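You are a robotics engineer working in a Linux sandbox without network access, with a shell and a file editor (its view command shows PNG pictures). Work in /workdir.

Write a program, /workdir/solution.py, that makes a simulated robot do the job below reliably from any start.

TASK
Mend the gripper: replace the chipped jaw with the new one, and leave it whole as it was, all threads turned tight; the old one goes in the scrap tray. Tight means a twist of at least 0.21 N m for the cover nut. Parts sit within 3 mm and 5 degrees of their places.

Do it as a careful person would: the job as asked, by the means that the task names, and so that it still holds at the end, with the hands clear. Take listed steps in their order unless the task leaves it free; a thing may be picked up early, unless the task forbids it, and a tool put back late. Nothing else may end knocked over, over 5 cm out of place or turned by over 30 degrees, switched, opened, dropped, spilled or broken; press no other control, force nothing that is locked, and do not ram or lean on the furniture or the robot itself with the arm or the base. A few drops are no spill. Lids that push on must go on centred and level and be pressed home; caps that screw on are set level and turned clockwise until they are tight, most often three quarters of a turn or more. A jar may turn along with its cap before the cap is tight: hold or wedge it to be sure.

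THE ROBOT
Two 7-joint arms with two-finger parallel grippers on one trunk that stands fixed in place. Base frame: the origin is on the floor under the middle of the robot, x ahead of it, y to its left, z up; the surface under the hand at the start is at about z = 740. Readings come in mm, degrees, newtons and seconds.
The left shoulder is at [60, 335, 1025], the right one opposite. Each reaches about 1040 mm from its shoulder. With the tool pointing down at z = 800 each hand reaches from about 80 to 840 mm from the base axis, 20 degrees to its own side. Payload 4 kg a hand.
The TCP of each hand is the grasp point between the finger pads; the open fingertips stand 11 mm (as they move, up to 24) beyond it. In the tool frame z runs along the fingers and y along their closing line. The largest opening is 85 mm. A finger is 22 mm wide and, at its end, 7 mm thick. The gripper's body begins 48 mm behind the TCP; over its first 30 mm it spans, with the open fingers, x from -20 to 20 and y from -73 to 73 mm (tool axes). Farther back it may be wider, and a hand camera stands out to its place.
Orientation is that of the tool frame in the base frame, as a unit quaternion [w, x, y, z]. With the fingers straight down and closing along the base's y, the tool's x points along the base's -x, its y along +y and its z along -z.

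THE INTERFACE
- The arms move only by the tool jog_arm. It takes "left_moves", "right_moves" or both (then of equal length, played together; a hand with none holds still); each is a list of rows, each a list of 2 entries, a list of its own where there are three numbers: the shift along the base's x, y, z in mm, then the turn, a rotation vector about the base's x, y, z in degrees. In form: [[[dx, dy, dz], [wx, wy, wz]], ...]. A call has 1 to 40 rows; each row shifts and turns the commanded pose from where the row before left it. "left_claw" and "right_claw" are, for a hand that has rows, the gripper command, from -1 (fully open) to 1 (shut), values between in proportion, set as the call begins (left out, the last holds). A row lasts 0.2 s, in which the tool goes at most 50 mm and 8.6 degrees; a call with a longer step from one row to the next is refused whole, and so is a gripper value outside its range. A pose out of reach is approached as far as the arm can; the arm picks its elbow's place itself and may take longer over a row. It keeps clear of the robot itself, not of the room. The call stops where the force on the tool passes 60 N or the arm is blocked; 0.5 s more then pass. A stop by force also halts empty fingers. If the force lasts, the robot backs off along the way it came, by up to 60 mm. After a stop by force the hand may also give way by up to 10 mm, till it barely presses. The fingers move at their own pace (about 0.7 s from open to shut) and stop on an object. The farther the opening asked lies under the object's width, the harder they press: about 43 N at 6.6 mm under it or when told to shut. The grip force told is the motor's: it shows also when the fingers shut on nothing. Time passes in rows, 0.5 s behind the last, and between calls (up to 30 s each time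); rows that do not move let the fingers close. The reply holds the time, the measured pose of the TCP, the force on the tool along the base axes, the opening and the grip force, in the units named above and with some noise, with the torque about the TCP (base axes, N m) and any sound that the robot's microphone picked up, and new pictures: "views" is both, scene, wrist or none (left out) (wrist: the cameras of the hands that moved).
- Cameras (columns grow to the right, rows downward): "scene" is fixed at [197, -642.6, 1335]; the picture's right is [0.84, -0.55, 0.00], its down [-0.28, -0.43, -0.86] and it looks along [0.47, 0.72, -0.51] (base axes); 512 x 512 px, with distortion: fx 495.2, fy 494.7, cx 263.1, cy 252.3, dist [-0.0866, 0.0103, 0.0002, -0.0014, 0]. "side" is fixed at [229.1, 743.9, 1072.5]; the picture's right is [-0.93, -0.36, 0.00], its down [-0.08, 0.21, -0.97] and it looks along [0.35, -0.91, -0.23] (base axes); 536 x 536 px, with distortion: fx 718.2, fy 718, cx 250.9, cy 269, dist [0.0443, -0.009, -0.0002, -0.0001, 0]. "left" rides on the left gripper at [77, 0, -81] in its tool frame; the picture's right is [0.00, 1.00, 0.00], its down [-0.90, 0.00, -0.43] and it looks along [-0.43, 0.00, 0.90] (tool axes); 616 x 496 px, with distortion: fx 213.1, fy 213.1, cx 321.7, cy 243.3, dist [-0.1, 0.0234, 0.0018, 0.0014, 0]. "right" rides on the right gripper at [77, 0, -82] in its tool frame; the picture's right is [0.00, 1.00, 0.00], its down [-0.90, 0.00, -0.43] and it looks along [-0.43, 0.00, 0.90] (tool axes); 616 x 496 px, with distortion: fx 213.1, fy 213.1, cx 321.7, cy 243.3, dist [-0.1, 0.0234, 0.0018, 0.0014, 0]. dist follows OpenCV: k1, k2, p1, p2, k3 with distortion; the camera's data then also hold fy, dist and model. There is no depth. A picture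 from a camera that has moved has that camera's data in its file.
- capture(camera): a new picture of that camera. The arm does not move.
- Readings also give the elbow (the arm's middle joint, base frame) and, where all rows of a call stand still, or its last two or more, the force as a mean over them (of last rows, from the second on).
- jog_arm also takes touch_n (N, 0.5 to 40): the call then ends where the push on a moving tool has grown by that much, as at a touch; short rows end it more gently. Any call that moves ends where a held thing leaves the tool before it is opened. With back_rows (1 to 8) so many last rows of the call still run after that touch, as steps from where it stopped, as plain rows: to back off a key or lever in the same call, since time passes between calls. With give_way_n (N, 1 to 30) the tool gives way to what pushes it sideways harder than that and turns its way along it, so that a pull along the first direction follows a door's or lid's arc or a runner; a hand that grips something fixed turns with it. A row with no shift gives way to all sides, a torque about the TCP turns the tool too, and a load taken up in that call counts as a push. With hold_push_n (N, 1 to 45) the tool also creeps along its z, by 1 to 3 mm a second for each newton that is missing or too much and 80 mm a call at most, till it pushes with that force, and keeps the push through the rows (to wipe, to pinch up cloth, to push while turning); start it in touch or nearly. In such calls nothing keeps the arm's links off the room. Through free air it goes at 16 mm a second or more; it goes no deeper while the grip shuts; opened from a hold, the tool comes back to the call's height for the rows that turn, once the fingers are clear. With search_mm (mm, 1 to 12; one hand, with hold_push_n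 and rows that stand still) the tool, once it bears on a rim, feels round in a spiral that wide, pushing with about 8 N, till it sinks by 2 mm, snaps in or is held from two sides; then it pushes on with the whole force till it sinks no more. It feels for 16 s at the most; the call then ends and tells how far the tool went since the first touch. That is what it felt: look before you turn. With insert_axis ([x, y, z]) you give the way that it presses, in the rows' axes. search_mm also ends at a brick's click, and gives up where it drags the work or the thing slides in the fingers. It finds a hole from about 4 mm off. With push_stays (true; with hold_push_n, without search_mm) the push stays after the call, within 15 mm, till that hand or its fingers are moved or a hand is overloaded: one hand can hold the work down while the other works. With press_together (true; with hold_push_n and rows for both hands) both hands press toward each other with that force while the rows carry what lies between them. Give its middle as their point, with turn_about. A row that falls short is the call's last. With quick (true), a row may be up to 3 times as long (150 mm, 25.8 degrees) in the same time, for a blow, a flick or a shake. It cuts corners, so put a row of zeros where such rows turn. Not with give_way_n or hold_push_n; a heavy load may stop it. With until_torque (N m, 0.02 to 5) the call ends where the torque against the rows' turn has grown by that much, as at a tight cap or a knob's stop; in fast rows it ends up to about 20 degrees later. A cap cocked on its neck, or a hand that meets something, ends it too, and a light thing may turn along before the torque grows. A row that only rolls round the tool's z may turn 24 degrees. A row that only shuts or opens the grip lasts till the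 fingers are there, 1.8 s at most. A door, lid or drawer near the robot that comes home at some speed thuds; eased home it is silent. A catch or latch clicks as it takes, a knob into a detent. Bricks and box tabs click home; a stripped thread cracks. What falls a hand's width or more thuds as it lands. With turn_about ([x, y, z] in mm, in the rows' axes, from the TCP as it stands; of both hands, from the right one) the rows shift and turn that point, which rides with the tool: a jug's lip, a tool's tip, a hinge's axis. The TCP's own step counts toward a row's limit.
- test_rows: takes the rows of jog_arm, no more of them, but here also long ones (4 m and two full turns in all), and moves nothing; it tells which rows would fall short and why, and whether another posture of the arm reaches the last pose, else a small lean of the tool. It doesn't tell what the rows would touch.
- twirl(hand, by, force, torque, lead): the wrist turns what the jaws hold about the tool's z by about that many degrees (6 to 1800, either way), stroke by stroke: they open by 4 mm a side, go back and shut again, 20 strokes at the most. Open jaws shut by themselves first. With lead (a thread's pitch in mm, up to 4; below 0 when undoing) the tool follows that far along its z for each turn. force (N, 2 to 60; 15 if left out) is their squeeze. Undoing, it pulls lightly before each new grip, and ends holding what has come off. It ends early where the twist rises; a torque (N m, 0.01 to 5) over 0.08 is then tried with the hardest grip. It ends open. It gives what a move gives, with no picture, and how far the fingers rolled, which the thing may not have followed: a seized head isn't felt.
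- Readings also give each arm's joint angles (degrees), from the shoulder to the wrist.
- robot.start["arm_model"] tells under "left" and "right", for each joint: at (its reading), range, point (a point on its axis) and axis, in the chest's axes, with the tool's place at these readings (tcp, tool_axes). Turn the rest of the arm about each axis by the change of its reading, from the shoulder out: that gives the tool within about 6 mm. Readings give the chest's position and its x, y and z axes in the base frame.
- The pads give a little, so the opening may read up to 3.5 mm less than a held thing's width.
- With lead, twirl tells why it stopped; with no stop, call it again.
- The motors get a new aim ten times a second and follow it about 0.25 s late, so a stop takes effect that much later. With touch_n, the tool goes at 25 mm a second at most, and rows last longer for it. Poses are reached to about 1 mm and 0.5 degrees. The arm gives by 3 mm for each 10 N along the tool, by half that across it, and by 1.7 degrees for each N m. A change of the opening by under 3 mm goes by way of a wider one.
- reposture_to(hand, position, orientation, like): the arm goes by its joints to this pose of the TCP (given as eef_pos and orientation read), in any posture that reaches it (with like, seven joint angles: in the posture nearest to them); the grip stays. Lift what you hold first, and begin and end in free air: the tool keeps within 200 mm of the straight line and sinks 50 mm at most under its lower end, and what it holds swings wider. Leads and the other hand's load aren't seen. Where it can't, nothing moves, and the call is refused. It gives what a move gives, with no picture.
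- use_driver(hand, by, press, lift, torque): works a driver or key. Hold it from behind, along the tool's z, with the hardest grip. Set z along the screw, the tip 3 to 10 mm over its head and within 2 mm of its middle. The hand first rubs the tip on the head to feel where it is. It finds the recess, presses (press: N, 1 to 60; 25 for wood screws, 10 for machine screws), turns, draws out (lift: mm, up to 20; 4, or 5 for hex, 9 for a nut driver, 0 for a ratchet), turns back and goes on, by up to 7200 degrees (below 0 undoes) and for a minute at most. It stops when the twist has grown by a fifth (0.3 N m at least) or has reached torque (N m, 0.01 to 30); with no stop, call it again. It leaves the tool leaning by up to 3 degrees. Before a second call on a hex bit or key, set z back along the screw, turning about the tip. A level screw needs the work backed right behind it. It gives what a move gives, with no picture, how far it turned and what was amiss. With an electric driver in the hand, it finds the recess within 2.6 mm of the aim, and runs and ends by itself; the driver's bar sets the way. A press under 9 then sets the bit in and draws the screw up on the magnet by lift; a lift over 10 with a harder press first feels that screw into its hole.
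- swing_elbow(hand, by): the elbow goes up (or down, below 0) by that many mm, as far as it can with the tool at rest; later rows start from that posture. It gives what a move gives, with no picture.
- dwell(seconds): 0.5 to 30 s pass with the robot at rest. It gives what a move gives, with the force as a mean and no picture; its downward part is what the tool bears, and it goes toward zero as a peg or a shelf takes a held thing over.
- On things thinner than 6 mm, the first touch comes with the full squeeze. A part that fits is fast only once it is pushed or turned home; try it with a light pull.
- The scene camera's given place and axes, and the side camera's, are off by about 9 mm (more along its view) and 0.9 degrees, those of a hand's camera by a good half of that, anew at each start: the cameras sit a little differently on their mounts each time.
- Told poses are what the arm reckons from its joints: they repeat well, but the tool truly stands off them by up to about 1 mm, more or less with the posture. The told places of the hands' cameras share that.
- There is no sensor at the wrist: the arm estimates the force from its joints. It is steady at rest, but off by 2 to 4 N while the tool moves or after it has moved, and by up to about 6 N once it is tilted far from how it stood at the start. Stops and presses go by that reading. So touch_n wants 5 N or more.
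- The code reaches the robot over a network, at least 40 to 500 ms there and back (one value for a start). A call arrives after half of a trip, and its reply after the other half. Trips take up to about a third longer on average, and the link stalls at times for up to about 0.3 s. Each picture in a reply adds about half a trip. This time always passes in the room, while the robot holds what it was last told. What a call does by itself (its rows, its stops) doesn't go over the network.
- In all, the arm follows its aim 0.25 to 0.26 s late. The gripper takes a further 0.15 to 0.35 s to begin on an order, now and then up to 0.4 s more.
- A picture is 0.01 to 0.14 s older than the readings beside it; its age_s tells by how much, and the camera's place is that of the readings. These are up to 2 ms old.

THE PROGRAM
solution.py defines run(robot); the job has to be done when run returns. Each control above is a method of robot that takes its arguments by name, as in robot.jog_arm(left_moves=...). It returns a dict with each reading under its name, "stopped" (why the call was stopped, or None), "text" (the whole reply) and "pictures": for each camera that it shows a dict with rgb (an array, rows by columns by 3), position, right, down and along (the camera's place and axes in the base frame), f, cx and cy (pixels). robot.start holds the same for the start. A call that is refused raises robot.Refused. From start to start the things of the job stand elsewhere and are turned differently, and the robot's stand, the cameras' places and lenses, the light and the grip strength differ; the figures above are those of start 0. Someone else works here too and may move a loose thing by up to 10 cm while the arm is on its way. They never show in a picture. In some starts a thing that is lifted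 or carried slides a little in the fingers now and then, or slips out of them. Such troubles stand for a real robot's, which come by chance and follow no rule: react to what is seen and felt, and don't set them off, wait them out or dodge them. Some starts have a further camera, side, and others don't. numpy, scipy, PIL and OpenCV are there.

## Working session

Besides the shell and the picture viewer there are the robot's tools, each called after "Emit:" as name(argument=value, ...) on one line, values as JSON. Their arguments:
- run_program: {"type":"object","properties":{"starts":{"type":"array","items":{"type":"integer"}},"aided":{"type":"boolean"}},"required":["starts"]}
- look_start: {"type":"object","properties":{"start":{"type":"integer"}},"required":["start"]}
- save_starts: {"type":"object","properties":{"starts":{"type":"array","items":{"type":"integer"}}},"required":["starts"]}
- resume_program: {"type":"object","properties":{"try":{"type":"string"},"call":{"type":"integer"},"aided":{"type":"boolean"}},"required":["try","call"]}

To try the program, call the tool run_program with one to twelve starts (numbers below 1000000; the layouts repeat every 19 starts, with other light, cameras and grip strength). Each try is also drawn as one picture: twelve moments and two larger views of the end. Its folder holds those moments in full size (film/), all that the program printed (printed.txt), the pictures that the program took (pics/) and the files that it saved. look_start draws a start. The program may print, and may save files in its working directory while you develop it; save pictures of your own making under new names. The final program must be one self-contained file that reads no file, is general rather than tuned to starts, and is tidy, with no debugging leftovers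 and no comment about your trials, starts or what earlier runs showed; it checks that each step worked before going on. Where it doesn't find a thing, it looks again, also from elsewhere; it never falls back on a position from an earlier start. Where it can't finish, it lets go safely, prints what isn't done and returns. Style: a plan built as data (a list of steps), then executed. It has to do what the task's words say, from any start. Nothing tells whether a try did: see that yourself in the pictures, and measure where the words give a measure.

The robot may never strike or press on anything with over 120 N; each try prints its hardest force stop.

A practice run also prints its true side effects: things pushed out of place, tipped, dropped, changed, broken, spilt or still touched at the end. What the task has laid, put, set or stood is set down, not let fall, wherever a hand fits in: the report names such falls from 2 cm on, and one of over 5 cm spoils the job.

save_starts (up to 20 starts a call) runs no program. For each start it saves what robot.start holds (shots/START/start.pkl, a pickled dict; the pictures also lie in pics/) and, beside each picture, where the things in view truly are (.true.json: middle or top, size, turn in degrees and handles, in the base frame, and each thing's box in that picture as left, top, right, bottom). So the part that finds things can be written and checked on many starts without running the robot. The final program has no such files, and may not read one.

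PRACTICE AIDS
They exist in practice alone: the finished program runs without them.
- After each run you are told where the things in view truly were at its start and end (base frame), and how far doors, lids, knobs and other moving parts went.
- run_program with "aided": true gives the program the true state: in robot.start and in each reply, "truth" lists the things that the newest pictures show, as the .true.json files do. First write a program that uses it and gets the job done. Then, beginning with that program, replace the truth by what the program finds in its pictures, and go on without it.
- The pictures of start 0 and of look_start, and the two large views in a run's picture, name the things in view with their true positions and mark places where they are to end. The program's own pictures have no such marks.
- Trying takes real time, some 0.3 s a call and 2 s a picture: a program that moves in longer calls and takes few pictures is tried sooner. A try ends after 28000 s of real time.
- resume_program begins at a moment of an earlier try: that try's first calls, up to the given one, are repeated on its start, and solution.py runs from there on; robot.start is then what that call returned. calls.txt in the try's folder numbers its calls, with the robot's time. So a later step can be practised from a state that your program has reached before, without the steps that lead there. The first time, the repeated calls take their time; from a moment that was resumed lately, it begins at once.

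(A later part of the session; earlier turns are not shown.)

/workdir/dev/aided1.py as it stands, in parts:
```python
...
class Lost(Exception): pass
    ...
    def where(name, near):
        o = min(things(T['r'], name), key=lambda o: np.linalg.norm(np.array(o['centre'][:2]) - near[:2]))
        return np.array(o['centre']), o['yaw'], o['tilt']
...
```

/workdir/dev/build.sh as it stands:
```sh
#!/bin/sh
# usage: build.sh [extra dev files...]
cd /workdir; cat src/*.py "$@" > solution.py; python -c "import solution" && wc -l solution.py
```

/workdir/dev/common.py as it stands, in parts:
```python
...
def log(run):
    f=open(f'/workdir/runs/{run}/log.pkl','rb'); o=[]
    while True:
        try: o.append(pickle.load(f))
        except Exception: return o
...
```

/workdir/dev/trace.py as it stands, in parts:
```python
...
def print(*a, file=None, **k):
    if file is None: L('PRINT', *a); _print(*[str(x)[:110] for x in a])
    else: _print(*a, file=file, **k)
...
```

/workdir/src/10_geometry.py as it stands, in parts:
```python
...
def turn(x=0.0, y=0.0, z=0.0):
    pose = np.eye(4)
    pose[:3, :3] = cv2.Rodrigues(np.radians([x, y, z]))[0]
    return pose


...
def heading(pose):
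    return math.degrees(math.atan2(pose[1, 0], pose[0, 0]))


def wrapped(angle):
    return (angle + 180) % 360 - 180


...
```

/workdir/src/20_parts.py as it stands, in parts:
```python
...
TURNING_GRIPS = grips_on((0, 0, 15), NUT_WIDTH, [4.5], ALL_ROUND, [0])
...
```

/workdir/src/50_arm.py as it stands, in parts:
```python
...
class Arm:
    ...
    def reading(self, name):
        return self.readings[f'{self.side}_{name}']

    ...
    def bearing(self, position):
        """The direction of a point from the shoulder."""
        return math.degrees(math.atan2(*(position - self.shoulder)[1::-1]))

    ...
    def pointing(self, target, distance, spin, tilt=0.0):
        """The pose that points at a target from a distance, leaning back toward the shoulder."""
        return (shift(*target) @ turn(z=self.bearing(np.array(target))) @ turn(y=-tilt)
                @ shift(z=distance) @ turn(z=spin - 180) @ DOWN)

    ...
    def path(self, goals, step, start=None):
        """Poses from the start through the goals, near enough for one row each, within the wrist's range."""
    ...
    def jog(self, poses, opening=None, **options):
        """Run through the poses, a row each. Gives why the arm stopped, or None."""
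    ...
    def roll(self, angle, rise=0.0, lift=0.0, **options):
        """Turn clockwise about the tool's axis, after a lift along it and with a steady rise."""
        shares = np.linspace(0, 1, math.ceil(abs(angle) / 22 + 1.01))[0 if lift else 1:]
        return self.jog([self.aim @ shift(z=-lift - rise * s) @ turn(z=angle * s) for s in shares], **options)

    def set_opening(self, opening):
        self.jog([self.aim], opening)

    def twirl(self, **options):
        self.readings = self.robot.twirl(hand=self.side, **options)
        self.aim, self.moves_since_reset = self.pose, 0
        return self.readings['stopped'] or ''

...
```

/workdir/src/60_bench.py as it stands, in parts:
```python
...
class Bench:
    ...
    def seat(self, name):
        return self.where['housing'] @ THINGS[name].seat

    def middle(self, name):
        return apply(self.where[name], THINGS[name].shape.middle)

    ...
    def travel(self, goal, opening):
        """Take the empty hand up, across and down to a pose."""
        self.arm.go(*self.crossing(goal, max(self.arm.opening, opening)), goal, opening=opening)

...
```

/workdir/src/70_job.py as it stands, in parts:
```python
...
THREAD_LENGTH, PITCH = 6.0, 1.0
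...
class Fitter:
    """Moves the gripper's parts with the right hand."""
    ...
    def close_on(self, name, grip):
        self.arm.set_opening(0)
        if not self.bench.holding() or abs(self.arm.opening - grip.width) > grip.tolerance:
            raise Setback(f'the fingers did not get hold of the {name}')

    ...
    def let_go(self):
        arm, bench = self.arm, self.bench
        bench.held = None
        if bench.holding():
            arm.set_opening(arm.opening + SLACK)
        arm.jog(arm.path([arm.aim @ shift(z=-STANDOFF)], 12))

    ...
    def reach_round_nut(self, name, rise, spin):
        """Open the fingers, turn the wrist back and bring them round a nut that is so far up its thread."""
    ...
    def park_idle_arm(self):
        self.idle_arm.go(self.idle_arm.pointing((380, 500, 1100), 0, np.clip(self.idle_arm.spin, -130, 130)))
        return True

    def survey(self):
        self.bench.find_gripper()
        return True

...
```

```bash
cd /workdir && cat dev/nutturn.py dev/tight.py dev/calls.py; python dev/calls.py 013_start8 775 803; python dev/nutturn.py 011; python dev/nutturn.py 012
```

```text
import sys; sys.path.insert(0,'/workdir/dev')
from holds import *
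for d in sorted(glob.glob(f'/workdir/runs/{sys.argv[1]}_*')):
    run=os.path.basename(d); N=notes(run); L=log(run)
    for a,b in zip([n for n in N if n['kind']!='realign'],[n for n in N if n['kind']!='realign'][1:]):
        tw=[x for x in L[a['n']:b['n']] if x[2]=='twirl']
        if a['kind']=='hold' and tw:
            y=[min(tru(n['views'][-1]['truth'],'cover nut'),key=lambda o:np.linalg.norm(n['pose'][:3,3]-o['centre']))['yaw'] for n in (a,b)]
            rolls=0; prev=None
            for i in range(a['n'],tw[0][0]):
                k,r=L[i][3],L[i][4]
                if 'until_torque' in k: rolls+=(heading(toolpose(L[i-1][4]))-heading(toolpose(r))+20)%360-20
            print(run,a['name'],y,'past',round(wrapped(y[0]-y[1])),'own',round(rolls-2160),'twirl',[round(wrapped(heading(toolpose(L[x[0]-1][4]))-heading(toolpose(x[4]))-90)+90) for x in tw],'grip',L[tw[0][0]-3][4]['right_grip_force'],[x[4].get('heard') for x in tw])
import sys,re
for r in sys.argv[1:]:
    L=open(r+'/log.txt').read().split('\n'); o=[]
    for l in L:
        t=l.split(' ')[0]
        if t in('in','step','twirl','pull','open'):
            m=re.search(r'F \[(.*)\] Tz (\S+) w (\S+) (.*)',l); F=m[1].split()
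            o.append(f"{t[0]}{m[2]}"+(f"/z{F[2]}" if t in('pull','in') else '')+('' if m[4]=='None' else '!'+(m[4] if t=='twirl' else m[4][15:17])))
        if l.startswith('LOOK nut_tight') or l.startswith('LOOK nut_done'):
            o.append(str(re.findall(r"'cover nut', \[\S+ \S+ (83\d).0\], (\S+)\.0",l)).replace("'","")+('\n' if 'done' in l else ''))
        if 'rolled' in l: o.append(re.search('rolled.*strokes: \d+',l)[0])
    print(r,' '.join(o))
import sys; sys.path.insert(0,'/workdir/dev')
from lib import *
run=sys.argv[1]; a,b=int(sys.argv[2]),int(sys.argv[3])
for n,_,name,k,r in log(run):
    if a<=n<=b and 'right_eef_pos' in r:
        m=np.array(k.get('right_moves',[[[0]*3]*2]))
        print(n,name[:3],len(m),m[:,0].sum(0).round(1),m[:,1].sum(0).round(0),{x:round(y,2) for x,y in k.items() if isinstance(y,(int,float))},'->',r['right_eef_pos'],'h%.0f'%heading(toolpose(r)),'w',r['right_grip_width'],'F',r['right_contact_force'],'Tz',r['right_wrist_torque'][2],str(r['stopped'] or '')[:40])
775 jog 12 [-0.  0. 11.] [ -0.   0. 230.] {'right_claw': 0.13} -> [548.4, -50.3, 867.2] h145 w 37.6 F [-0.8, 2.4, -1.0] Tz -0.01 
776 jog 3 [  0.1   0.1 -10.7] [0. 0. 0.] {} -> [548.3, -49.9, 856.7] h145 w 37.6 F [-0.7, 1.3, -1.1] Tz -0.09 
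777 jog 1 [0. 0. 0.] [0. 0. 0.] {'right_claw': 1.0} -> [547.4, -51.0, 856.8] h145 w 29.6 F [-2.7, -0.2, 0.7] Tz -0.11 
778 jog 11 [-0.   0.  -0.6] [  -0.    0. -230.] {'until_torque': 0.35} -> [547.2, -49.6, 856.6] h-85 w 29.3 F [-3.4, 1.9, 0.1] Tz 0.07 
779 jog 1 [0. 0. 0.] [0. 0. 0.] {'right_claw': 0.13} -> [547.9, -50.3, 855.6] h-85 w 37.2 F [-1.1, 1.6, -1.0] Tz -0.1 
780 jog 12 [ 0. -0. 11.] [  0.  -0. 230.] {'right_claw': 0.13} -> [549.1, -50.6, 867.1] h145 w 37.6 F [-0.5, 0.2, -1.0] Tz -0.12 
781 jog 3 [ -0.   -0.  -10.7] [-0. -0. -0.] {} -> [548.9, -50.5, 855.2] h145 w 37.2 F [0.6, 3.6, -1.3] Tz 0.23 
782 jog 1 [0. 0. 0.] [0. 0. 0.] {'right_claw': 1.0} -> [548.3, -51.6, 855.3] h145 w 30.0 F [-2.1, 0.6, 0.4] Tz -0.16 
783 jog 11 [ 0.  -0.  -0.6] [   0.   -0. -230.] {'until_torque': 0.35} -> [547.1, -48.6, 855.0] h-85 w 30.0 F [-6.7, 2.1, 0.8] Tz 0.15 
784 jog 1 [0. 0. 0.] [0. 0. 0.] {'right_claw': 0.13} -> [547.1, -48.6, 855.1] h-85 w 37.2 F [-0.6, 2.5, 0.2] Tz -0.02 
785 jog 12 [-0.  0. 11.] [ -0.   0. 230.] {'right_claw': 0.13} -> [549.1, -50.6, 865.5] h145 w 37.2 F [0.5, 2.1, -0.1] Tz 0.11 
786 jog 3 [-0.7  0.5 -8.6] [0. 0. 0.] {} -> [547.8, -49.8, 857.2] h145 w 37.2 F [0.7, 2.0, 0.8] Tz -0.1 
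787 jog 1 [0. 0. 0.] [0. 0. 0.] {'right_claw': 1.0} -> [547.3, -51.0, 857.6] h145 w 28.9 F [-2.5, 0.5, 0.2] Tz 0.12 
788 jog 11 [ 0.   0.  -0.6] [   0.    0. -230.] {'until_torque': 0.35} -> [546.8, -49.8, 857.1] h-85 w 28.9 F [-4.3, 0.7, 1.1] Tz 0.05 
789 jog 1 [0. 0. 0.] [0. 0. 0.] {'right_claw': 0.13} -> [546.8, -49.8, 857.1] h-85 w 36.9 F [-0.4, 2.2, -1.5] Tz -0.06 
790 jog 12 [-0. -0. 11.] [ -0.  -0. 230.] {'right_claw': 0.13} -> [548.8, -49.6, 866.6] h145 w 36.9 F [-0.1, 1.2, -0.5] Tz 0.04 
791 jog 3 [  0.1  -0.  -11.1] [-0.  0. -0.] {} -> [547.9, -50.3, 855.6] h145 w 36.9 F [-0.3, 2.3, -1.5] Tz 0.04 
792 jog 1 [0. 0. 0.] [0. 0. 0.] {'right_claw': 1.0} -> [547.5, -50.9, 855.8] h145 w 30.0 F [-1.6, 0.5, 0.5] Tz -0.01 
793 jog 10 [-0.   0.  -0.6] [  -0.    0. -206.] {'until_torque': 0.35} -> [547.1, -49.9, 855.8] h-61 w 30.0 F [-4.6, -0.6, 0.4] Tz 0.09 
794 jog 1 [0. 0. 0.] [0. 0. 0.] {'right_claw': 0.13} -> [547.0, -49.8, 855.8] h-61 w 36.9 F [-0.9, 0.7, -1.2] Tz 0.06 
795 jog 6 [ 0. -0. 11.] [  0.  -0. 105.] {'right_claw': 0.13} -> [549.2, -50.1, 866.0] h44 w 37.2 F [-0.2, 1.6, 0.2] Tz 0.06 
796 jog 3 [  0.1   0.1 -10.9] [-0. -0.  0.] {} -> [547.6, -50.1, 854.9] h44 w 37.2 F [-1.2, 2.4, -0.3] Tz -0.04 
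797 twi 1 [0 0 0] [0 0 0] {'by': 90, 'force': 40, 'torque': 0.42, 'lead': 1.0} -> [548.1, -50.2, 855.3] h29 w 44.5 F [-0.6, 0.9, -0.8] Tz 0.01 the twist at the wrist rose to the torqu
798 jog 4 [-0.2  0.  42. ] [ 0. -0.  0.] {} -> [547.9, -49.9, 897.1] h29 w 44.5 F [-0.4, 2.0, -1.1] Tz -0.06 
799 jog 15 [ 0.3  0.2 14.3] [  0.   0. -88.] {'right_claw': -1.0} -> [548.0, -49.9, 912.0] h-60 w 84.7 F [0.7, 1.8, -1.0] Tz -0.01 
801 jog 26 [ 0.2 -0.1 -0.4] [ -0.   0. 180.] {'right_claw': -1.0} -> [548.3, -50.3, 911.2] h120 w 84.7 F [0.4, 2.1, -1.4] Tz -0.17 
803 jog 10 [ 35.7 269.    0.2] [ 10. -13.  16.] {'right_claw': -1.0} -> [584.0, 218.8, 911.2] h137 w 84.7 F [0.0, 3.2, -0.9] Tz -0.31 
011_start0 second nut [-43.0, -82.0] past 39 own 36 twirl [5] grip 43.2 [None]
011_start0 first nut [-50.0, -85.0] past 35 own 32 twirl [11] grip 42.7 [None]
011_start10 second nut [-51.0, -87.0] past 36 own 33 twirl [10] grip 43.7 [None]
011_start10 first nut [-64.0, -109.0] past 45 own 56 twirl [182, 1] grip 43.3 [None, None]
011_start11 second nut [-72.0, -113.0] past 41 own 43 twirl [28] grip 36.1 [None]
011_start11 first nut [-44.0, -82.0] past 38 own 71 twirl [7] grip 36.5 [None]
011_start13 second nut [-66.0, -106.0] past 40 own 63 twirl [71] grip 32.5 [None]
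011_start13 first nut [-62.0, -100.0] past 38 own 54 twirl [69] grip 32.7 [None]
011_start14 second nut [-76.0, -112.0] past 36 own 73 twirl [29] grip 33.2 [None]
011_start14 first nut [-48.0, -87.0] past 39 own 83 twirl [5] grip 33.6 [None]
011_start15 second nut [-52.0, -91.0] past 39 own 41 twirl [17] grip 37.7 [None]
011_start15 first nut [-43.0, -79.0] past 36 own 66 twirl [10] grip 37.2 [None]
011_start16 second nut [-73.0, -114.0] past 41 own 59 twirl [180, 7] grip 35.0 [None, None]
011_start16 first nut [-70.0, -103.0] past 33 own 27 twirl [35] grip 35.1 [None]
011_start2 second nut [-42.0, -83.0] past 41 own 62 twirl [7] grip 41.7 [None]
011_start2 first nut [-72.0, -110.0] past 38 own 55 twirl [2] grip 41.5 [None]
011_start3 second nut [-67.0, -109.0] past 42 own 55 twirl [74] grip 40.6 [None]
011_start3 first nut [-64.0, -105.0] past 41 own 61 twirl [2] grip 41.2 [None]
011_start9 second nut [-93.0, -128.0] past 35 own 57 twirl [11] grip 35.8 [None]
011_start9 first nut [-51.0, -88.0] past 37 own 28 twirl [10] grip 36.8 [None]
012_start1 second nut [-180.0, 148.0] past 32 own 1 twirl [10] grip 0.1 [None]
012_start5 second nut [-59.0, -98.0] past 39 own 1 twirl [74] grip 0.0 [None]
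012_start5 first nut [-78.0, -115.0] past 37 own 1 twirl [54] grip 0.0 [None]
012_start7 second nut [-109.0, -143.0] past 34 own 3 twirl [12] grip 0.0 [None]
```

```bash
cd /workdir && for r in 003 004 005 006 007; do echo == $r; ls runs/${r}_start13 | tr '\n' ' '; grep -ciE "twirl|Tz" runs/${r}_start13/printed.txt runs/${r}_start13/log.txt 2>/dev/null; done; python dev/tight.py runs/007_start13 runs/008_start0 runs/008_start3 runs/008_start5 2>&1 | cut -c1-900; cat dev/common.py | head -30
```

```text
== 003
calls.txt film film.png g0.pkl g1.pkl g2.pkl g3.pkl g4.pkl g5.pkl g6.pkl g7.pkl g8.pkl g9.pkl j0.pkl j1.pkl j2.pkl j3.pkl j4.pkl j5.pkl j6.pkl pics printed.txt solution.py runs/003_start13/printed.txt:0
== 004
calls.txt film film.png nonuts.pkl nut0_at.pkl nut0_up.pkl nut1_at.pkl nut1_up.pkl pics printed.txt solution.py runs/004_start13/printed.txt:0
== 005
boss.pkl boss_held.pkl calls.txt cover_parked.pkl cover_up.pkl film film.png g0.pkl g1.pkl g2.pkl g3.pkl g4.pkl g5.pkl g6.pkl g7.pkl nonuts.pkl nut_at.pkl pics printed.txt solution.py runs/005_start13/printed.txt:0
== 006
calls.txt cover_above.pkl cover_on.pkl film film.png new_above.pkl new_at.pkl new_grip.pkl new_in.pkl new_over.pkl new_up.pkl nut_above.pkl nut_held.pkl old_at.pkl old_grip.pkl old_set.pkl pics printed.txt solution.py wedge_above.pkl wedge_at.pkl wedge_grip.pkl wedge_over.pkl wedge_parked.pkl wedge_up.pkl runs/006_start13/printed.txt:0
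== 007
calls.txt film film.png pics printed.txt solution.py runs/007_start13/printed.txt:83
/workdir/dev/tight.py:11: SyntaxWarning: invalid escape sequence '\d'
  if 'rolled' in l: o.append(re.search('rolled.*strokes: \d+',l)[0])
Traceback (most recent call last):
  File "/workdir/dev/tight.py", line 3, in <module>
    L=open(r+'/log.txt').read().split('\n'); o=[]
      ~~~~^^^^^^^^^^^^^^
FileNotFoundError: [Errno 2] No such file or directory: 'runs/007_start13/log.txt'
import pickle,json,numpy as np,cv2,os
def load(i):
    s=pickle.load(open(f'/workdir/shots/{i}/start.pkl','rb'))
    seen={}
    for c in ['scene','left','right','side']:
        try: t=json.load(open(f'/workdir/shots/{i}/pics/000_{c}.true.json'))
        except: continue
        for o in t['things']:
            o={k:v for k,v in o.items() if k!='box'}
            seen[json.dumps(o)]=o
    return s,list(seen.values())
def log(run):
    f=open(f'/workdir/runs/{run}/log.pkl','rb'); o=[]
    while True:
        try: o.append(pickle.load(f))
        except Exception: return o
def pic(run,n,cam='right'):
    p=f'/workdir/runs/{run}/pics/{n:03d}_{cam}'
    d=json.load(open(p+'.json')); d['rgb']=cv2.imread(p+'.png')[:,:,::-1].copy(); return d
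```

```bash
cd /workdir && python dev/tight.py runs/008_start0 runs/008_start3 runs/008_start5 runs/008_start8 2>/dev/null | cut -c1-700; tail -32 runs/007_start13/printed.txt | cut -c1-200; python - <<'E'
import sys; sys.path.insert(0,'dev')
from common import *
for run in ('013_start8','013_start7'):
  for n,_,name,k,r in log(run):
    if name=='twirl': print(run,n,[l for l in r['text'].split('\n') if 'roll' in l or 'twist' in l])
E
```

```text
runs/008_start0 p0.13/z-1.8!3  p0.12/z-1.2 p0.1/z-10.1 p0.05/z-0.5
runs/008_start3 p-0.02/z1.1!3  p-0.02/z-0.4 p-0.04/z-6.3 p-0.06/z-0.3
runs/008_start5 p-0.16/z0.6!3  p-0.22/z-2.1 p-0.25/z-8.2 p-0.1/z-0.7 i-0.09/z0.9 i-0.14/z2.9 i-0.17/z2.8 i-0.13/z0.4 i-0.06/z1.2 i0.02/z1.1 i-0.05/z0. i-0.12/z1.4 i-0.05/z2.2 i-0.29/z0.!7  [(830, 31)] o-0.1 s0.05 s-0.07 s-0.08 s0.07 s0.44 [(830, 31)] o0.0 t-0.12!the twist at the wrist rose to the torque asked for rolled: 2.0', 'strokes: 2 [(830, 29)]
 i-0.05/z2. i-0.14/z0.4 i-0.18/z1. i-0.1/z0.4 i-0.02/z0.9 i-0.04/z1.7 i-0.07/z0.4 i-0.17/z2.2 i-0.08/z2.4 i-0.62/z0.!8  [(830, 29), (830, 32)] o-0.13 s0.08 s0.08 s-0.07 s0.2 s0.47 [(830, 29), (830, 32)] o-0.13 t-0.06!the twist at the wrist rose to the torque asked for rolled: 11.0', 'strokes: 2 [(830, 29), (830, 25)]

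runs/008_start8 p-0.24/z-0.3!3  p-0.22/z-1.8 p0.02/z-0.2 i-0.14/z3.1 i0.04/z0.1 i0.22/z1.1 i-0.08/z-0.2 i0.01/z-0.6 i0.07/z1.3 i0.15/z-0.3 i-0.02/z-0.8 i-0.08/z0.6 i-0.34/z-1.3!7  [(830, 40)] o-0.09 s0.08 s0.29 s0.49 s0.42 s0.46 [(830, 34)] o0.06 t0.08!the twist at the wrist rose to the torque asked for rolled: 11.0', 'strokes: 2 [(830, 32)]
 i-0.11/z1.8 i0.07/z0.4 i0.07/z1.9 i0.0/z0.6 i-0.15/z-0.1 i-0.04/z-0.6 i-0.04/z0.2 i-0.07/z0.5 i0.07/z2.7 i-0.54/z0.5!7  [(830, 33), (830, 168)] o-0.02 s0.11 s0.43 s0.21 s0.12 s0.03 [(830, 33), (830, 168)] o0.11 t0.02 rolled: 90.0', 'strokes: 2 [(830, 33), (830, 159)]

step 1090.1 [546.1 -45.3 876.2] j7 -50.9 F [ 0.6  0.2 -0.2] Tz -0.17 w 0.0 None []
step 1091.0 [546.2 -45.4 876.3] j7 -52.6 F [ 0.3  0.4 -0.1] Tz -0.07 w 0.0 None []
step 1091.9 [546.2 -45.  875.7] j7 -54.6 F [0.1 0.1 0.2] Tz -0.02 w 0.0 None []
step 1092.9 [546.1 -45.  875.7] j7 -56.0 F [-0.1 -0.4  0.7] Tz -0.15 w 0.0 None []
step 1093.8 [546.2 -45.  875.7] j7 -57.7 F [ 0.2 -0.6  1.2] Tz -0.17 w 0.0 None []
   TRUTH [('cover nut', [419.0, -60.0, 750.0], -90.0, 0), ('cover nut', [421.0, 9.0, 750.0], -90.0, 0)]
clock: 1093.8
left_eef_pos: [399.6, 399.4, 1100.0]
left_orientation: [0.0, 0.0, 1.0, 0.0]
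left_contact_force: [-3.4, 0.8, 0.7]
left_wrist_torque: [-0.18, -0.69, -0.06]
left_grip_width: 85.1
left_grip_force: 0.0
left_joint angles: [-69.4, 15.3, -73.6, 90.2, 14.7, 85.5, 175.3]
left_elbow: [88.1, 431.9, 1431.9]
right_eef_pos: [546.2, -45.0, 875.7]
right_orientation: [0.001, 0.996, -0.086, -0.002]
right_contact_force: [0.2, -0.6, 1.2]
right_wrist_torque: [0.16, -0.07, -0.17]
right_grip_width: 0.0
right_grip_force: 26.7
right_joint angles: [14.2, 47.2, -31.6, 74.0, 25.0, 65.9, -57.7]
right_elbow: [359.0, -260.9, 1312.9]
right joints allow a turn about the tool's z of: [170.0, -260.0]
chest position: [0.1, -0.0, 1024.7]
chest axes: [[1.0, 0.0, 0.0], [0.0, 1.0, 0.0], [0.0, 0.0, 1.0]]
twirl 1100.0 [546.2 -45.8 875.9] j7 -17.9 F [ 0.   0.5 -0.2] Tz -0.14 w 0.0 the jaws are shut, and hold nothing ['left_mean force: [-3.66, 0.19, 1.1]', 'right_mean force: [0.08, 0.47, -0.27]']
    ['right_mean force: [0.08, 0.47, -0.27]', 'right_joint angles: [0.5, 62.7, -71.9, 73.7, 58.4, 82.1, -17.9]', 'fingers rolled: 0.0', 'strokes: 0', 'stopped: the jaws are shut, and hold nothing']
   TRUTH [('cover nut', [419.0, -60.0, 750.0], -90.0, 0), ('cover nut', [421.0, 9.0, 750.0], -90.0, 0)]
twirl 1102.6 [546.2 -45.8 875.9] j7 -17.9 F [ 0.   0.4 -0.3] Tz -0.08 w 0.0 the jaws are shut, and hold nothing ['left_mean force: [-3.61, 0.11, 1.01]', 'right_mean force: [0.02, 0.39, -0.25]']
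    ['right_mean force: [0.02, 0.39, -0.25]', 'right_joint angles: [0.5, 62.7, -71.9, 73.7, 58.4, 82.1, -17.9]', 'fingers rolled: 0.0', 'strokes: 0', 'stopped: the jaws are shut, and hold nothing']
   TRUTH [('cover nut', [419.0, -60.0, 750.0], -90.0, 0), ('cover nut', [421.0, 9.0, 750.0], -90.0, 0)]
013_start8 684 ['fingers rolled: 21.0', 'stopped: the twist at the wrist rose to the torque asked for']
013_start8 797 ['fingers rolled: 31.0', 'stopped: the twist at the wrist rose to the torque asked for']
013_start7 758 ['fingers rolled: 21.0', 'stopped: the twist at the wrist rose to the torque asked for']
013_start7 843 ['fingers rolled: 21.0', 'stopped: the twist at the wrist rose to the torque asked for']
```

```bash
cd /workdir && cat > dev/probe_tight.py <<'E'

def run(robot):
    f = Fitter(robot); arm, b = f.arm, f.bench; out = open('log.txt', 'w', buffering=1)
    f.park_idle_arm(); f.survey(); name = 'first nut'
    def yaw():
        t = robot.capture(camera='right')['truth']
        return min((o for o in t if o['name'] == 'cover nut'), key=lambda o: o['centre'][0])['yaw']
    def tz(n=6):
        v = []
        for _ in range(n):
            arm.jog([arm.aim]); v.append(arm.reading('wrist_torque')[2])
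        return round(float(np.mean(v)), 2)
    b.travel(arm.pointing((b.seat(name) @ TURNING_GRIPS[0].pose)[:3, 3], 40, 0), 37)
    spin = (heading(b.where['housing']) + 45 - arm.bearing(b.middle(name))) % 180 - 90
    f.reach_round_nut(name, 0, spin); print('initial', yaw(), 'zero', tz(12), file=out)
    f.close_on(name, TURNING_GRIPS[0]); print('grip', arm.reading('grip_force'), file=out)
    o = []
    for i in range(8):
        arm.roll(-2.5); o.append((tz(), yaw()))
    print('loosen', o, file=out)
    for k in range(8):
        arm.roll(-25); y0 = yaw()
        f.reach_round_nut(name, 0, spin)
        r = arm.twirl(by=90, force=40, torque=0.42, lead=PITCH)
        print('twirl', y0, yaw(), r[:40], [l for l in arm.readings['text'].split('\n') if 'rolled' in l], file=out)
        f.reach_round_nut(name, 0, spin); f.close_on(name, TURNING_GRIPS[0])
    arm.roll(-25); o = []
    for i in range(24):
        arm.roll(2); o.append((tz(), yaw()))
    print('tighten', o, file=out)
    f.let_go()
E
dev/build.sh dev/probe_tight.py
```

```text
1645 solution.py
```

Emit:
run_program(starts=[8,13,0], aided=true)

```text
start 8: the program ran to its end; ended at 427 s after 375 calls; force stops 0; side effects: none; picture: runs/014_start8/film.png
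truly, at the start (base frame, mm): gripper jaw middle [590.0, -15.0, 829.0], turned 90.0 degrees; new jaw middle [410.0, -67.0, 777.0], turned -50.0 degrees; gripper cover middle [590.0, -50.0, 824.0], turned -90.0 degrees; cover nut middle [546.0, -50.0, 830.0], turned -90.0 degrees; cover nut middle [634.0, -50.0, 830.0], turned -90.0 degrees; chipped jaw middle [590.0, -85.0, 829.0], turned -90.0 degrees; scrap top [610.0, 250.0, 744.0], turned -90.0 degrees; scrap tray middle [610.0, 250.0, 757.0], turned -90.0 degrees
truly, at the end (base frame, mm): gripper jaw middle [590.0, -15.0, 829.0], turned 90.0 degrees; new jaw middle [410.0, -67.0, 777.0], turned -50.0 degrees; drive wedge middle [590.0, -50.0, 802.0], turned -90.0 degrees; gripper cover middle [590.0, -50.0, 824.0], turned -90.0 degrees; cover nut middle [546.0, -50.0, 830.0], turned -128.0 degrees; cover nut middle [634.0, -50.0, 830.0], turned -90.0 degrees; chipped jaw middle [590.0, -85.0, 829.0], turned -90.0 degrees; scrap top [610.0, 250.0, 744.0], turned -90.0 degrees; leaflet middle [857.0, -180.0, 873.0], turned -82.0 degrees; scrap tray middle [610.0, 250.0, 757.0], turned -90.0 degrees

start 13: the program ran to its end; ended at 487 s after 375 calls; force stops 0; side effects: none; picture: runs/014_start13/film.png
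truly, at the start (base frame, mm): gripper jaw middle [590.0, -15.0, 829.0], turned 90.0 degrees; new jaw middle [489.0, -208.0, 777.0], turned 10.0 degrees; drive wedge middle [590.0, -50.0, 802.0], turned -90.0 degrees; gripper cover middle [590.0, -50.0, 824.0], turned -90.0 degrees; cover nut middle [546.0, -50.0, 830.0], turned -90.0 degrees; cover nut middle [634.0, -50.0, 830.0], turned -90.0 degrees; chipped jaw middle [590.0, -85.0, 829.0], turned -90.0 degrees; scrap top [610.0, 250.0, 744.0], turned -90.0 degrees; scrap tray middle [610.0, 250.0, 757.0], turned -90.0 degrees; leaflet middle [838.0, -57.0, 873.0], turned -92.0 degrees
truly, at the end (base frame, mm): gripper jaw middle [590.0, -15.0, 829.0], turned 90.0 degrees; new jaw middle [489.0, -208.0, 777.0], turned 10.0 degrees; drive wedge middle [590.0, -50.0, 802.0], turned -90.0 degrees; gripper cover middle [590.0, -50.0, 824.0], turned -90.0 degrees; cover nut middle [546.0, -50.0, 830.0], turned -129.0 degrees; cover nut middle [634.0, -50.0, 830.0], turned -90.0 degrees; chipped jaw middle [590.0, -85.0, 829.0], turned -90.0 degrees; scrap top [610.0, 250.0, 744.0], turned -90.0 degrees; leaflet middle [838.0, -57.0, 873.0], turned -92.0 degrees; scrap tray middle [610.0, 250.0, 757.0], turned -90.0 degrees

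start 0: the program ran to its end; ended at 420 s after 375 calls; force stops 0; side effects: none; picture: runs/014_start0/film.png
truly, at the start (base frame, mm): gripper jaw middle [590.0, -65.0, 829.0], turned 90.0 degrees; new jaw middle [728.0, -86.0, 777.0], turned 87.0 degrees; gripper cover middle [590.0, -100.0, 824.0], turned -90.0 degrees; cover nut middle [546.0, -100.0, 830.0], turned -90.0 degrees; cover nut middle [634.0, -100.0, 830.0], turned -90.0 degrees; chipped jaw middle [590.0, -135.0, 829.0], turned -90.0 degrees; scrap top [610.0, 200.0, 744.0], turned -90.0 degrees; scrap tray middle [610.0, 200.0, 757.0], turned -90.0 degrees
truly, at the end (base frame, mm): gripper jaw middle [590.0, -65.0, 829.0], turned 90.0 degrees; new jaw middle [728.0, -86.0, 777.0], turned 87.0 degrees; drive wedge middle [590.0, -100.0, 802.0], turned -90.0 degrees; gripper cover middle [590.0, -100.0, 824.0], turned -90.0 degrees; cover nut middle [546.0, -100.0, 830.0], turned -131.0 degrees; cover nut middle [634.0, -100.0, 830.0], turned -90.0 degrees; chipped jaw middle [590.0, -135.0, 829.0], turned -90.0 degrees; scrap top [610.0, 200.0, 744.0], turned -90.0 degrees; leaflet middle [883.0, -132.0, 873.0], turned -93.0 degrees; scrap tray middle [610.0, 200.0, 757.0], turned -90.0 degrees
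```

```bash
cd /workdir; for s in 8 13 0; do echo == $s; cat runs/014_start$s/log.txt; done
```

```text
== 8
initial -90.0 zero 0.0
grip 31.8
loosen [(0.06, -88.0), (-0.05, -85.0), (-0.05, -83.0), (-0.07, -80.0), (-0.05, -78.0), (0.0, -76.0), (-0.11, -73.0), (-0.14, -71.0)]
twirl -46.0 -117.0  ['fingers rolled: 90.0']
twirl -112.0 -124.0 the twist at the wrist rose to the torqu ['fingers rolled: 21.0']
twirl -112.0 -121.0 the twist at the wrist rose to the torqu ['fingers rolled: 16.0']
twirl -112.0 -123.0 the twist at the wrist rose to the torqu ['fingers rolled: 21.0']
twirl -112.0 -122.0 the twist at the wrist rose to the torqu ['fingers rolled: 17.0']
twirl -112.0 -124.0 the twist at the wrist rose to the torqu ['fingers rolled: 21.0']
twirl -112.0 -124.0 the twist at the wrist rose to the torqu ['fingers rolled: 21.0']
twirl -112.0 -123.0 the twist at the wrist rose to the torqu ['fingers rolled: 17.0']
tighten [(0.27, -113.0), (0.14, -114.0), (0.1, -116.0), (0.12, -118.0), (-0.02, -119.0), (0.11, -121.0), (0.17, -123.0), (0.23, -124.0), (-0.0, -125.0), (0.35, -125.0), (0.18, -126.0), (0.08, -126.0), (0.12, -127.0), (0.19, -127.0), (0.07, -127.0), (0.16, -128.0), (0.17, -128.0), (0.04, -128.0), (0.13, -128.0), (0.1, -128.0), (0.18, -128.0), (-0.04, -128.0), (-0.16, -128.0), (-0.15, -128.0)]
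== 13
initial -90.0 zero -0.09
grip 32.9
loosen [(-0.12, -87.0), (-0.01, -85.0), (-0.19, -83.0), (-0.11, -80.0), (0.01, -78.0), (-0.08, -76.0), (-0.12, -74.0), (-0.12, -72.0)]
twirl -47.0 -116.0  ['fingers rolled: 90.0']
twirl -91.0 -125.0  ['fingers rolled: 90.0']
twirl -111.0 -124.0 the twist at the wrist rose to the torqu ['fingers rolled: 21.0']
twirl -111.0 -121.0 the twist at the wrist rose to the torqu ['fingers rolled: 17.0']
twirl -111.0 -120.0 the twist at the wrist rose to the torqu ['fingers rolled: 17.0']
twirl -111.0 -125.0 the twist at the wrist rose to the torqu ['fingers rolled: 21.0']
twirl -112.0 -122.0 the twist at the wrist rose to the torqu ['fingers rolled: 17.0']
twirl -111.0 -120.0 the twist at the wrist rose to the torqu ['fingers rolled: 17.0']
tighten [(0.01, -112.0), (0.02, -114.0), (-0.02, -116.0), (-0.03, -117.0), (0.08, -119.0), (0.09, -121.0), (0.19, -122.0), (0.12, -124.0), (0.21, -125.0), (0.07, -126.0), (0.18, -127.0), (0.17, -127.0), (0.06, -128.0), (0.04, -128.0), (0.03, -128.0), (-0.0, -129.0), (-0.02, -129.0), (-0.02, -129.0), (-0.05, -129.0), (-0.01, -129.0), (-0.11, -129.0), (-0.22, -129.0), (-0.12, -129.0), (-0.25, -129.0)]
== 0
initial -90.0 zero 0.13
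grip 42.9
loosen [(0.01, -87.0), (0.06, -85.0), (0.1, -83.0), (0.1, -80.0), (0.18, -78.0), (0.19, -75.0), (0.06, -73.0), (0.2, -70.0)]
twirl -45.0 -116.0  ['fingers rolled: 90.0']
twirl -91.0 -123.0 the twist at the wrist rose to the torqu ['fingers rolled: 47.0']
twirl -111.0 -123.0 the twist at the wrist rose to the torqu ['fingers rolled: 21.0']
twirl -111.0 -123.0 the twist at the wrist rose to the torqu ['fingers rolled: 21.0']
twirl -111.0 -123.0 the twist at the wrist rose to the torqu ['fingers rolled: 21.0']
twirl -111.0 -122.0 the twist at the wrist rose to the torqu ['fingers rolled: 21.0']
twirl -112.0 -124.0 the twist at the wrist rose to the torqu ['fingers rolled: 21.0']
twirl -111.0 -123.0 the twist at the wrist rose to the torqu ['fingers rolled: 21.0']
tighten [(0.11, -111.0), (0.19, -113.0), (0.12, -115.0), (0.17, -117.0), (0.2, -118.0), (0.33, -120.0), (0.31, -122.0), (0.39, -124.0), (0.25, -125.0), (0.41, -127.0), (0.52, -128.0), (0.42, -129.0), (0.44, -130.0), (0.35, -130.0), (0.34, -131.0), (0.32, -131.0), (0.15, -131.0), (0.35, -132.0), (0.34, -132.0), (0.21, -132.0), (0.1, -132.0), (0.03, -132.0), (0.15, -132.0), (-0.01, -131.0)]
```

```bash
cd /workdir && cat > dev/probe_tight.py <<'E'

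def run(robot):
    f = Fitter(robot); arm, b = f.arm, f.bench; out = open('log.txt', 'w', buffering=1)
    f.park_idle_arm(); f.survey(); name = 'first nut'
    def yaw():
        t = robot.capture(camera='right')['truth']
        return round(min((o for o in t if o['name'] == 'cover nut'), key=lambda o: o['centre'][0])['yaw'])
    def rolled(): return [l[16:] for l in arm.readings['text'].split('\n') if 'rolled' in l]
    b.travel(arm.pointing((b.seat(name) @ TURNING_GRIPS[0].pose)[:3, 3], 40, 0), 37)
    spin = (heading(b.where['housing']) + 45 - arm.bearing(b.middle(name))) % 180 - 90
    f.reach_round_nut(name, 0, spin); print('initial', yaw(), file=out)
    def loosen():
        y = yaw()
        f.reach_round_nut(name, 0, spin + 90 + y); f.close_on(name, TURNING_GRIPS[0]); arm.roll(y + 90)
        f.reach_round_nut(name, 0, spin); f.close_on(name, TURNING_GRIPS[0])
    for t in (.1, .15, .2, .25, .3, .35, .4, .5):
        o = []
        for rate in (1.25, 1.25, 5):
            loosen(); h = heading(arm.pose)
            s = arm.jog([arm.aim @ turn(z=a) for a in np.arange(rate, 50.1, rate)], until_torque=t)
            o.append((rate, bool(s), round(wrapped(h - heading(arm.pose))), yaw(), arm.reading('wrist_torque')[2], arm.opening))
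        print('until', t, o, file=out)
    for t in (.08, .12, .16, .21, .25, .3, .35, .42, .5, .6):
        loosen(); arm.roll(20); o = []
        for k in range(4):
            f.reach_round_nut(name, 0, spin + 135 + yaw() - 45 * (k == 0))
            r = arm.twirl(by=60, force=40, torque=t, lead=PITCH)
            o.append((bool(r), rolled(), yaw(), arm.readings.get('heard')))
        print('twirl', t, o, file=out)
    f.let_go()
E
dev/build.sh dev/probe_tight.py
```

```text
1644 solution.py
```

Emit:
run_program(starts=[8,0], aided=true)

```text
start 8: the program ran to its end; ended at 1122 s after 622 calls; force stops 0; side effects: none; picture: runs/015_start8/film.png
truly, at the start (base frame, mm): gripper jaw middle [590.0, -15.0, 829.0], turned 90.0 degrees; new jaw middle [410.0, -67.0, 777.0], turned -50.0 degrees; gripper cover middle [590.0, -50.0, 824.0], turned -90.0 degrees; cover nut middle [546.0, -50.0, 830.0], turned -90.0 degrees; cover nut middle [634.0, -50.0, 830.0], turned -90.0 degrees; chipped jaw middle [590.0, -85.0, 829.0], turned -90.0 degrees; scrap top [610.0, 250.0, 744.0], turned -90.0 degrees; scrap tray middle [610.0, 250.0, 757.0], turned -90.0 degrees
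truly, at the end (base frame, mm): gripper jaw middle [590.0, -15.0, 829.0], turned 90.0 degrees; new jaw middle [410.0, -67.0, 777.0], turned -50.0 degrees; drive wedge middle [590.0, -50.0, 802.0], turned -90.0 degrees; gripper cover middle [590.0, -50.0, 824.0], turned -90.0 degrees; cover nut middle [546.0, -50.0, 830.0], turned -127.0 degrees; cover nut middle [634.0, -50.0, 830.0], turned -90.0 degrees; chipped jaw middle [590.0, -85.0, 829.0], turned -90.0 degrees; scrap top [610.0, 250.0, 744.0], turned -90.0 degrees; leaflet middle [857.0, -180.0, 873.0], turned -82.0 degrees; scrap tray middle [610.0, 250.0, 757.0], turned -90.0 degrees

start 0: the program ran to its end; ended at 1105 s after 622 calls; force stops 0; side effects: none; picture: runs/015_start0/film.png
truly, at the start (base frame, mm): gripper jaw middle [590.0, -65.0, 829.0], turned 90.0 degrees; new jaw middle [728.0, -86.0, 777.0], turned 87.0 degrees; gripper cover middle [590.0, -100.0, 824.0], turned -90.0 degrees; cover nut middle [546.0, -100.0, 830.0], turned -90.0 degrees; cover nut middle [634.0, -100.0, 830.0], turned -90.0 degrees; chipped jaw middle [590.0, -135.0, 829.0], turned -90.0 degrees; scrap top [610.0, 200.0, 744.0], turned -90.0 degrees; scrap tray middle [610.0, 200.0, 757.0], turned -90.0 degrees
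truly, at the end (base frame, mm): gripper jaw middle [590.0, -65.0, 829.0], turned 90.0 degrees; new jaw middle [728.0, -86.0, 777.0], turned 87.0 degrees; drive wedge middle [590.0, -100.0, 802.0], turned -90.0 degrees; gripper cover middle [590.0, -100.0, 824.0], turned -90.0 degrees; cover nut middle [546.0, -100.0, 830.0], turned -130.0 degrees; cover nut middle [634.0, -100.0, 830.0], turned -90.0 degrees; chipped jaw middle [590.0, -135.0, 829.0], turned -90.0 degrees; scrap top [610.0, 200.0, 744.0], turned -90.0 degrees; leaflet middle [883.0, -132.0, 873.0], turned -93.0 degrees; scrap tray middle [610.0, 200.0, 757.0], turned -90.0 degrees
```

```bash
cd /workdir; for s in 8 0; do echo == $s; cat runs/015_start$s/log.txt; done
```

```text
== 8
initial -90
until 0.1 [(1.25, True, 1, -92, 0.08, 29.6), (1.25, True, 1, -90, 0.15, 29.6), (5, True, 11, -104, -0.17, 29.3)]
until 0.15 [(1.25, True, 12, -102, 0.15, 29.6), (1.25, True, 3, -93, 0.25, 29.6), (5, True, 2, -93, 0.16, 29.6)]
until 0.2 [(1.25, True, 5, -95, 0.22, 29.6), (1.25, True, 12, -102, 0.01, 29.6), (5, True, 10, -100, -0.09, 29.6)]
until 0.25 [(1.25, True, 5, -96, 0.06, 29.6), (1.25, True, 9, -99, 0.08, 29.6), (5, True, 14, -106, 0.07, 29.6)]
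until 0.3 [(1.25, True, 3, -102, 0.34, 28.3), (1.25, True, 11, -111, 0.26, 28.3), (5, True, 10, -110, -0.22, 28.3)]
until 0.35 [(1.25, True, 14, -114, -0.14, 28.3), (1.25, True, 10, -110, -0.09, 28.3), (5, True, 19, -119, -0.18, 28.3)]
until 0.4 [(1.25, True, 18, -116, -0.01, 28.3), (1.25, True, 16, -115, 0.1, 28.3), (5, True, 15, -115, -0.26, 28.3)]
until 0.5 [(1.25, True, 17, -116, 0.18, 28.3), (1.25, True, 21, -120, -0.17, 28.9), (5, True, 22, -121, -0.24, 28.9)]
twirl 0.08 [(True, ['0.0'], -119, None), (True, ['0.0'], -121, None), (True, ['0.0'], -123, None), (True, ['0.0'], -124, None)]
twirl 0.12 [(True, ['0.0'], -119, None), (True, ['0.0'], -121, None), (True, ['0.0'], -122, None), (True, ['0.0'], -124, None)]
twirl 0.16 [(True, ['1.0'], -119, None), (True, ['1.0'], -122, None), (True, ['0.0'], -124, None), (True, ['1.0'], -124, None)]
twirl 0.21 [(True, ['1.0'], -119, None), (True, ['1.0'], -121, None), (True, ['1.0'], -124, None), (True, ['1.0'], -125, None)]
twirl 0.25 [(True, ['29.0'], -124, None), (True, ['1.0'], -124, None), (True, ['1.0'], -125, None), (True, ['0.0'], -125, None)]
twirl 0.3 [(False, ['60.0'], -124, None), (True, ['1.0'], -124, None), (True, ['1.0'], -125, None), (True, ['0.0'], -125, None)]
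twirl 0.35 [(True, ['22.0'], -124, None), (True, ['1.0'], -125, None), (True, ['1.0'], -125, None), (True, ['1.0'], -125, None)]
twirl 0.42 [(False, ['60.0'], -124, None), (True, ['1.0'], -125, None), (True, ['1.0'], -125, None), (True, ['1.0'], -126, None)]
twirl 0.5 [(False, ['60.0'], -123, None), (False, ['60.0'], -126, None), (False, ['60.0'], -127, None), (True, ['1.0'], -127, None)]
twirl 0.6 [(False, ['60.0'], -125, None), (False, ['60.0'], -125, None), (False, ['60.0'], -126, None), (False, ['60.0'], -127, None)]
== 0
initial -90
until 0.1 [(1.25, True, 1, -91, 0.0, 29.6), (1.25, True, 3, -93, -0.01, 29.6), (5, True, 16, -114, 0.21, 28.9)]
until 0.15 [(1.25, True, 1, -100, 0.0, 28.5), (1.25, True, 1, -99, 0.04, 28.5), (5, True, 2, -101, 0.04, 28.9)]
until 0.2 [(1.25, True, 3, -101, 0.16, 28.9), (1.25, True, 7, -105, 0.11, 28.5), (5, True, 3, -101, 0.1, 28.5)]
until 0.25 [(1.25, True, 3, -101, 0.13, 28.9), (1.25, True, 2, -100, 0.09, 28.5), (5, True, 13, -112, -0.05, 28.5)]
until 0.3 [(1.25, True, 8, -107, 0.07, 28.5), (1.25, True, 8, -106, 0.01, 28.5), (5, True, 13, -112, -0.11, 28.5)]
until 0.35 [(1.25, True, 6, -105, 0.16, 28.5), (1.25, True, 8, -107, 0.11, 28.5), (5, True, 12, -111, -0.04, 28.5)]
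until 0.4 [(1.25, True, 17, -116, 0.21, 28.5), (1.25, True, 13, -112, 0.0, 28.5), (5, True, 23, -121, 0.1, 28.9)]
until 0.5 [(1.25, True, 18, -117, 0.05, 28.5), (1.25, True, 17, -115, 0.28, 28.5), (5, True, 20, -119, 0.02, 28.5)]
twirl 0.08 [(True, ['0.0'], -123, None), (True, ['0.0'], -125, None), (True, ['0.0'], -126, None), (True, ['0.0'], -127, None)]
twirl 0.12 [(True, ['0.0'], -123, None), (True, ['1.0'], -125, None), (True, ['1.0'], -126, None), (True, ['1.0'], -127, None)]
twirl 0.16 [(True, ['0.0'], -124, None), (True, ['1.0'], -126, None), (True, ['1.0'], -128, None), (True, ['0.0'], -128, None)]
twirl 0.21 [(True, ['0.0'], -123, None), (True, ['0.0'], -125, None), (True, ['1.0'], -127, None), (True, ['1.0'], -128, None)]
twirl 0.25 [(True, ['1.0'], -123, None), (True, ['1.0'], -126, None), (True, ['1.0'], -127, None), (True, ['1.0'], -128, None)]
twirl 0.3 [(True, ['0.0'], -124, None), (True, ['1.0'], -127, None), (True, ['1.0'], -128, None), (True, ['1.0'], -128, None)]
twirl 0.35 [(True, ['31.0'], -128, None), (True, ['1.0'], -128, None), (True, ['1.0'], -128, None), (True, ['1.0'], -128, None)]
twirl 0.42 [(True, ['31.0'], -127, None), (True, ['1.0'], -128, None), (True, ['1.0'], -128, None), (True, ['1.0'], -128, None)]
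twirl 0.5 [(True, ['31.0'], -128, None), (False, ['60.0'], -129, None), (True, ['1.0'], -129, None), (True, ['1.0'], -129, None)]
twirl 0.6 [(False, ['60.0'], -128, None), (False, ['60.0'], -129, None), (True, ['1.0'], -129, None), (False, ['60.0'], -130, None)]
```

```bash
cd /workdir && python - <<'E'
s=open('dev/probe_tight.py').read()
i=s.index("    for t in (.1, .15")
s=s[:i]+'''    for rate in (4.5, 10, 22.5):
        o = []
        for k in range(5):
            loosen()
            f.reach_round_nut(name, 0, spin + 9 * k)
            r = arm.twirl(by=90, force=40, torque=.42, lead=PITCH); y = yaw()
            f.close_on(name, TURNING_GRIPS[0])
            arm.jog([arm.aim @ turn(z=a) for a in np.arange(rate, 180.1, rate)]); F = arm.reading('contact_force'); h = arm.readings.get('heard')
            arm.set_opening(37)
            o.append((bool(r), y, yaw(), round(float(np.linalg.norm(F))), h))
        print('rate', rate, o, file=out)
    loosen(); arm.roll(-135)
    for t in (.2, .25, .3, .35):
        o = []
        for k in range(4):
            h = heading(arm.pose)
            s = arm.jog([arm.aim @ turn(z=a) for a in np.arange(1.25, 50.1, 1.25)], until_torque=t)
            o.append(round(wrapped(h - heading(arm.pose)))); arm.roll(-o[-1] - .01)
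        print('free', t, o, file=out)
    f.let_go()
'''
open('dev/probe_tight.py','w').write(s)
E
dev/build.sh dev/probe_tight.py
```

```text
1649 solution.py
```

Emit:
run_program(starts=[8,0], aided=true)

```text
start 8: the program ran to its end; ended at 819 s after 337 calls; force stops 0; side effects: none; picture: runs/016_start8/film.png
truly, at the start (base frame, mm): gripper jaw middle [590.0, -15.0, 829.0], turned 90.0 degrees; new jaw middle [410.0, -67.0, 777.0], turned -50.0 degrees; gripper cover middle [590.0, -50.0, 824.0], turned -90.0 degrees; cover nut middle [546.0, -50.0, 830.0], turned -90.0 degrees; cover nut middle [634.0, -50.0, 830.0], turned -90.0 degrees; chipped jaw middle [590.0, -85.0, 829.0], turned -90.0 degrees; scrap top [610.0, 250.0, 744.0], turned -90.0 degrees; scrap tray middle [610.0, 250.0, 757.0], turned -90.0 degrees
truly, at the end (base frame, mm): gripper jaw middle [590.0, -15.0, 829.0], turned 90.0 degrees; new jaw middle [410.0, -67.0, 777.0], turned -50.0 degrees; drive wedge middle [590.0, -50.0, 802.0], turned -90.0 degrees; gripper cover middle [590.0, -50.0, 824.0], turned -90.0 degrees; cover nut middle [546.0, -50.0, 830.0], turned 37.0 degrees; cover nut middle [634.0, -50.0, 830.0], turned -90.0 degrees; chipped jaw middle [590.0, -85.0, 829.0], turned -90.0 degrees; scrap top [610.0, 250.0, 744.0], turned -90.0 degrees; leaflet middle [857.0, -180.0, 873.0], turned -82.0 degrees; scrap tray middle [610.0, 250.0, 757.0], turned -90.0 degrees

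start 0: the program ran to its end; ended at 804 s after 337 calls; force stops 0; side effects: none; picture: runs/016_start0/film.png
truly, at the start (base frame, mm): gripper jaw middle [590.0, -65.0, 829.0], turned 90.0 degrees; new jaw middle [728.0, -86.0, 777.0], turned 87.0 degrees; gripper cover middle [590.0, -100.0, 824.0], turned -90.0 degrees; cover nut middle [546.0, -100.0, 830.0], turned -90.0 degrees; cover nut middle [634.0, -100.0, 830.0], turned -90.0 degrees; chipped jaw middle [590.0, -135.0, 829.0], turned -90.0 degrees; scrap top [610.0, 200.0, 744.0], turned -90.0 degrees; scrap tray middle [610.0, 200.0, 757.0], turned -90.0 degrees
truly, at the end (base frame, mm): gripper jaw middle [590.0, -65.0, 829.0], turned 90.0 degrees; new jaw middle [728.0, -86.0, 777.0], turned 87.0 degrees; drive wedge middle [590.0, -100.0, 802.0], turned -90.0 degrees; gripper cover middle [590.0, -100.0, 824.0], turned -90.0 degrees; cover nut middle [546.0, -100.0, 830.0], turned 36.0 degrees; cover nut middle [634.0, -100.0, 830.0], turned -90.0 degrees; chipped jaw middle [590.0, -135.0, 829.0], turned -90.0 degrees; scrap top [610.0, 200.0, 744.0], turned -90.0 degrees; leaflet middle [883.0, -132.0, 873.0], turned -93.0 degrees; scrap tray middle [610.0, 200.0, 757.0], turned -90.0 degrees
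```

```bash
cd /workdir; for s in 8 0; do echo == $s; cat runs/016_start$s/log.txt; done
```

```text
== 8
initial -90
rate 4.5 [(True, -119, -127, 3, None), (True, -123, -125, 2, None), (True, -124, -126, 2, None), (True, -124, -126, 2, None), (True, -123, -126, 3, None)]
rate 10 [(True, -122, -126, 1, None), (True, -123, -126, 4, None), (True, -124, -126, 1, None), (True, -124, -126, 2, None), (True, -124, -126, 4, None)]
rate 22.5 [(True, -123, -128, 1, None), (True, -123, -129, 2, None), (True, -124, -128, 2, None), (True, -123, -129, 1, None), (True, -123, -129, 3, None)]
free 0.2 [48, 44, 50, 50]
free 0.25 [50, 50, 42, 50]
free 0.3 [50, 50, 51, 50]
free 0.35 [50, 50, 50, 50]
== 0
initial -90
rate 4.5 [(True, -123, -129, 2, None), (True, -122, -129, 2, None), (True, -126, -129, 3, None), (True, -124, -129, 3, None), (True, -127, -130, 1, None)]
rate 10 [(True, -123, -129, 2, None), (True, -122, -129, 2, None), (True, -127, -129, 2, None), (True, -128, -129, 3, None), (True, -123, -129, 2, None)]
rate 22.5 [(True, -123, -129, 3, None), (True, -122, -131, 2, None), (False, -128, -130, 2, None), (True, -126, -130, 3, None), (True, -120, -131, 3, None)]
free 0.2 [50, 50, 7, 50]
free 0.25 [50, 50, 50, 50]
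free 0.3 [50, 50, 23, 50]
free 0.35 [50, 50, 50, 50]
```

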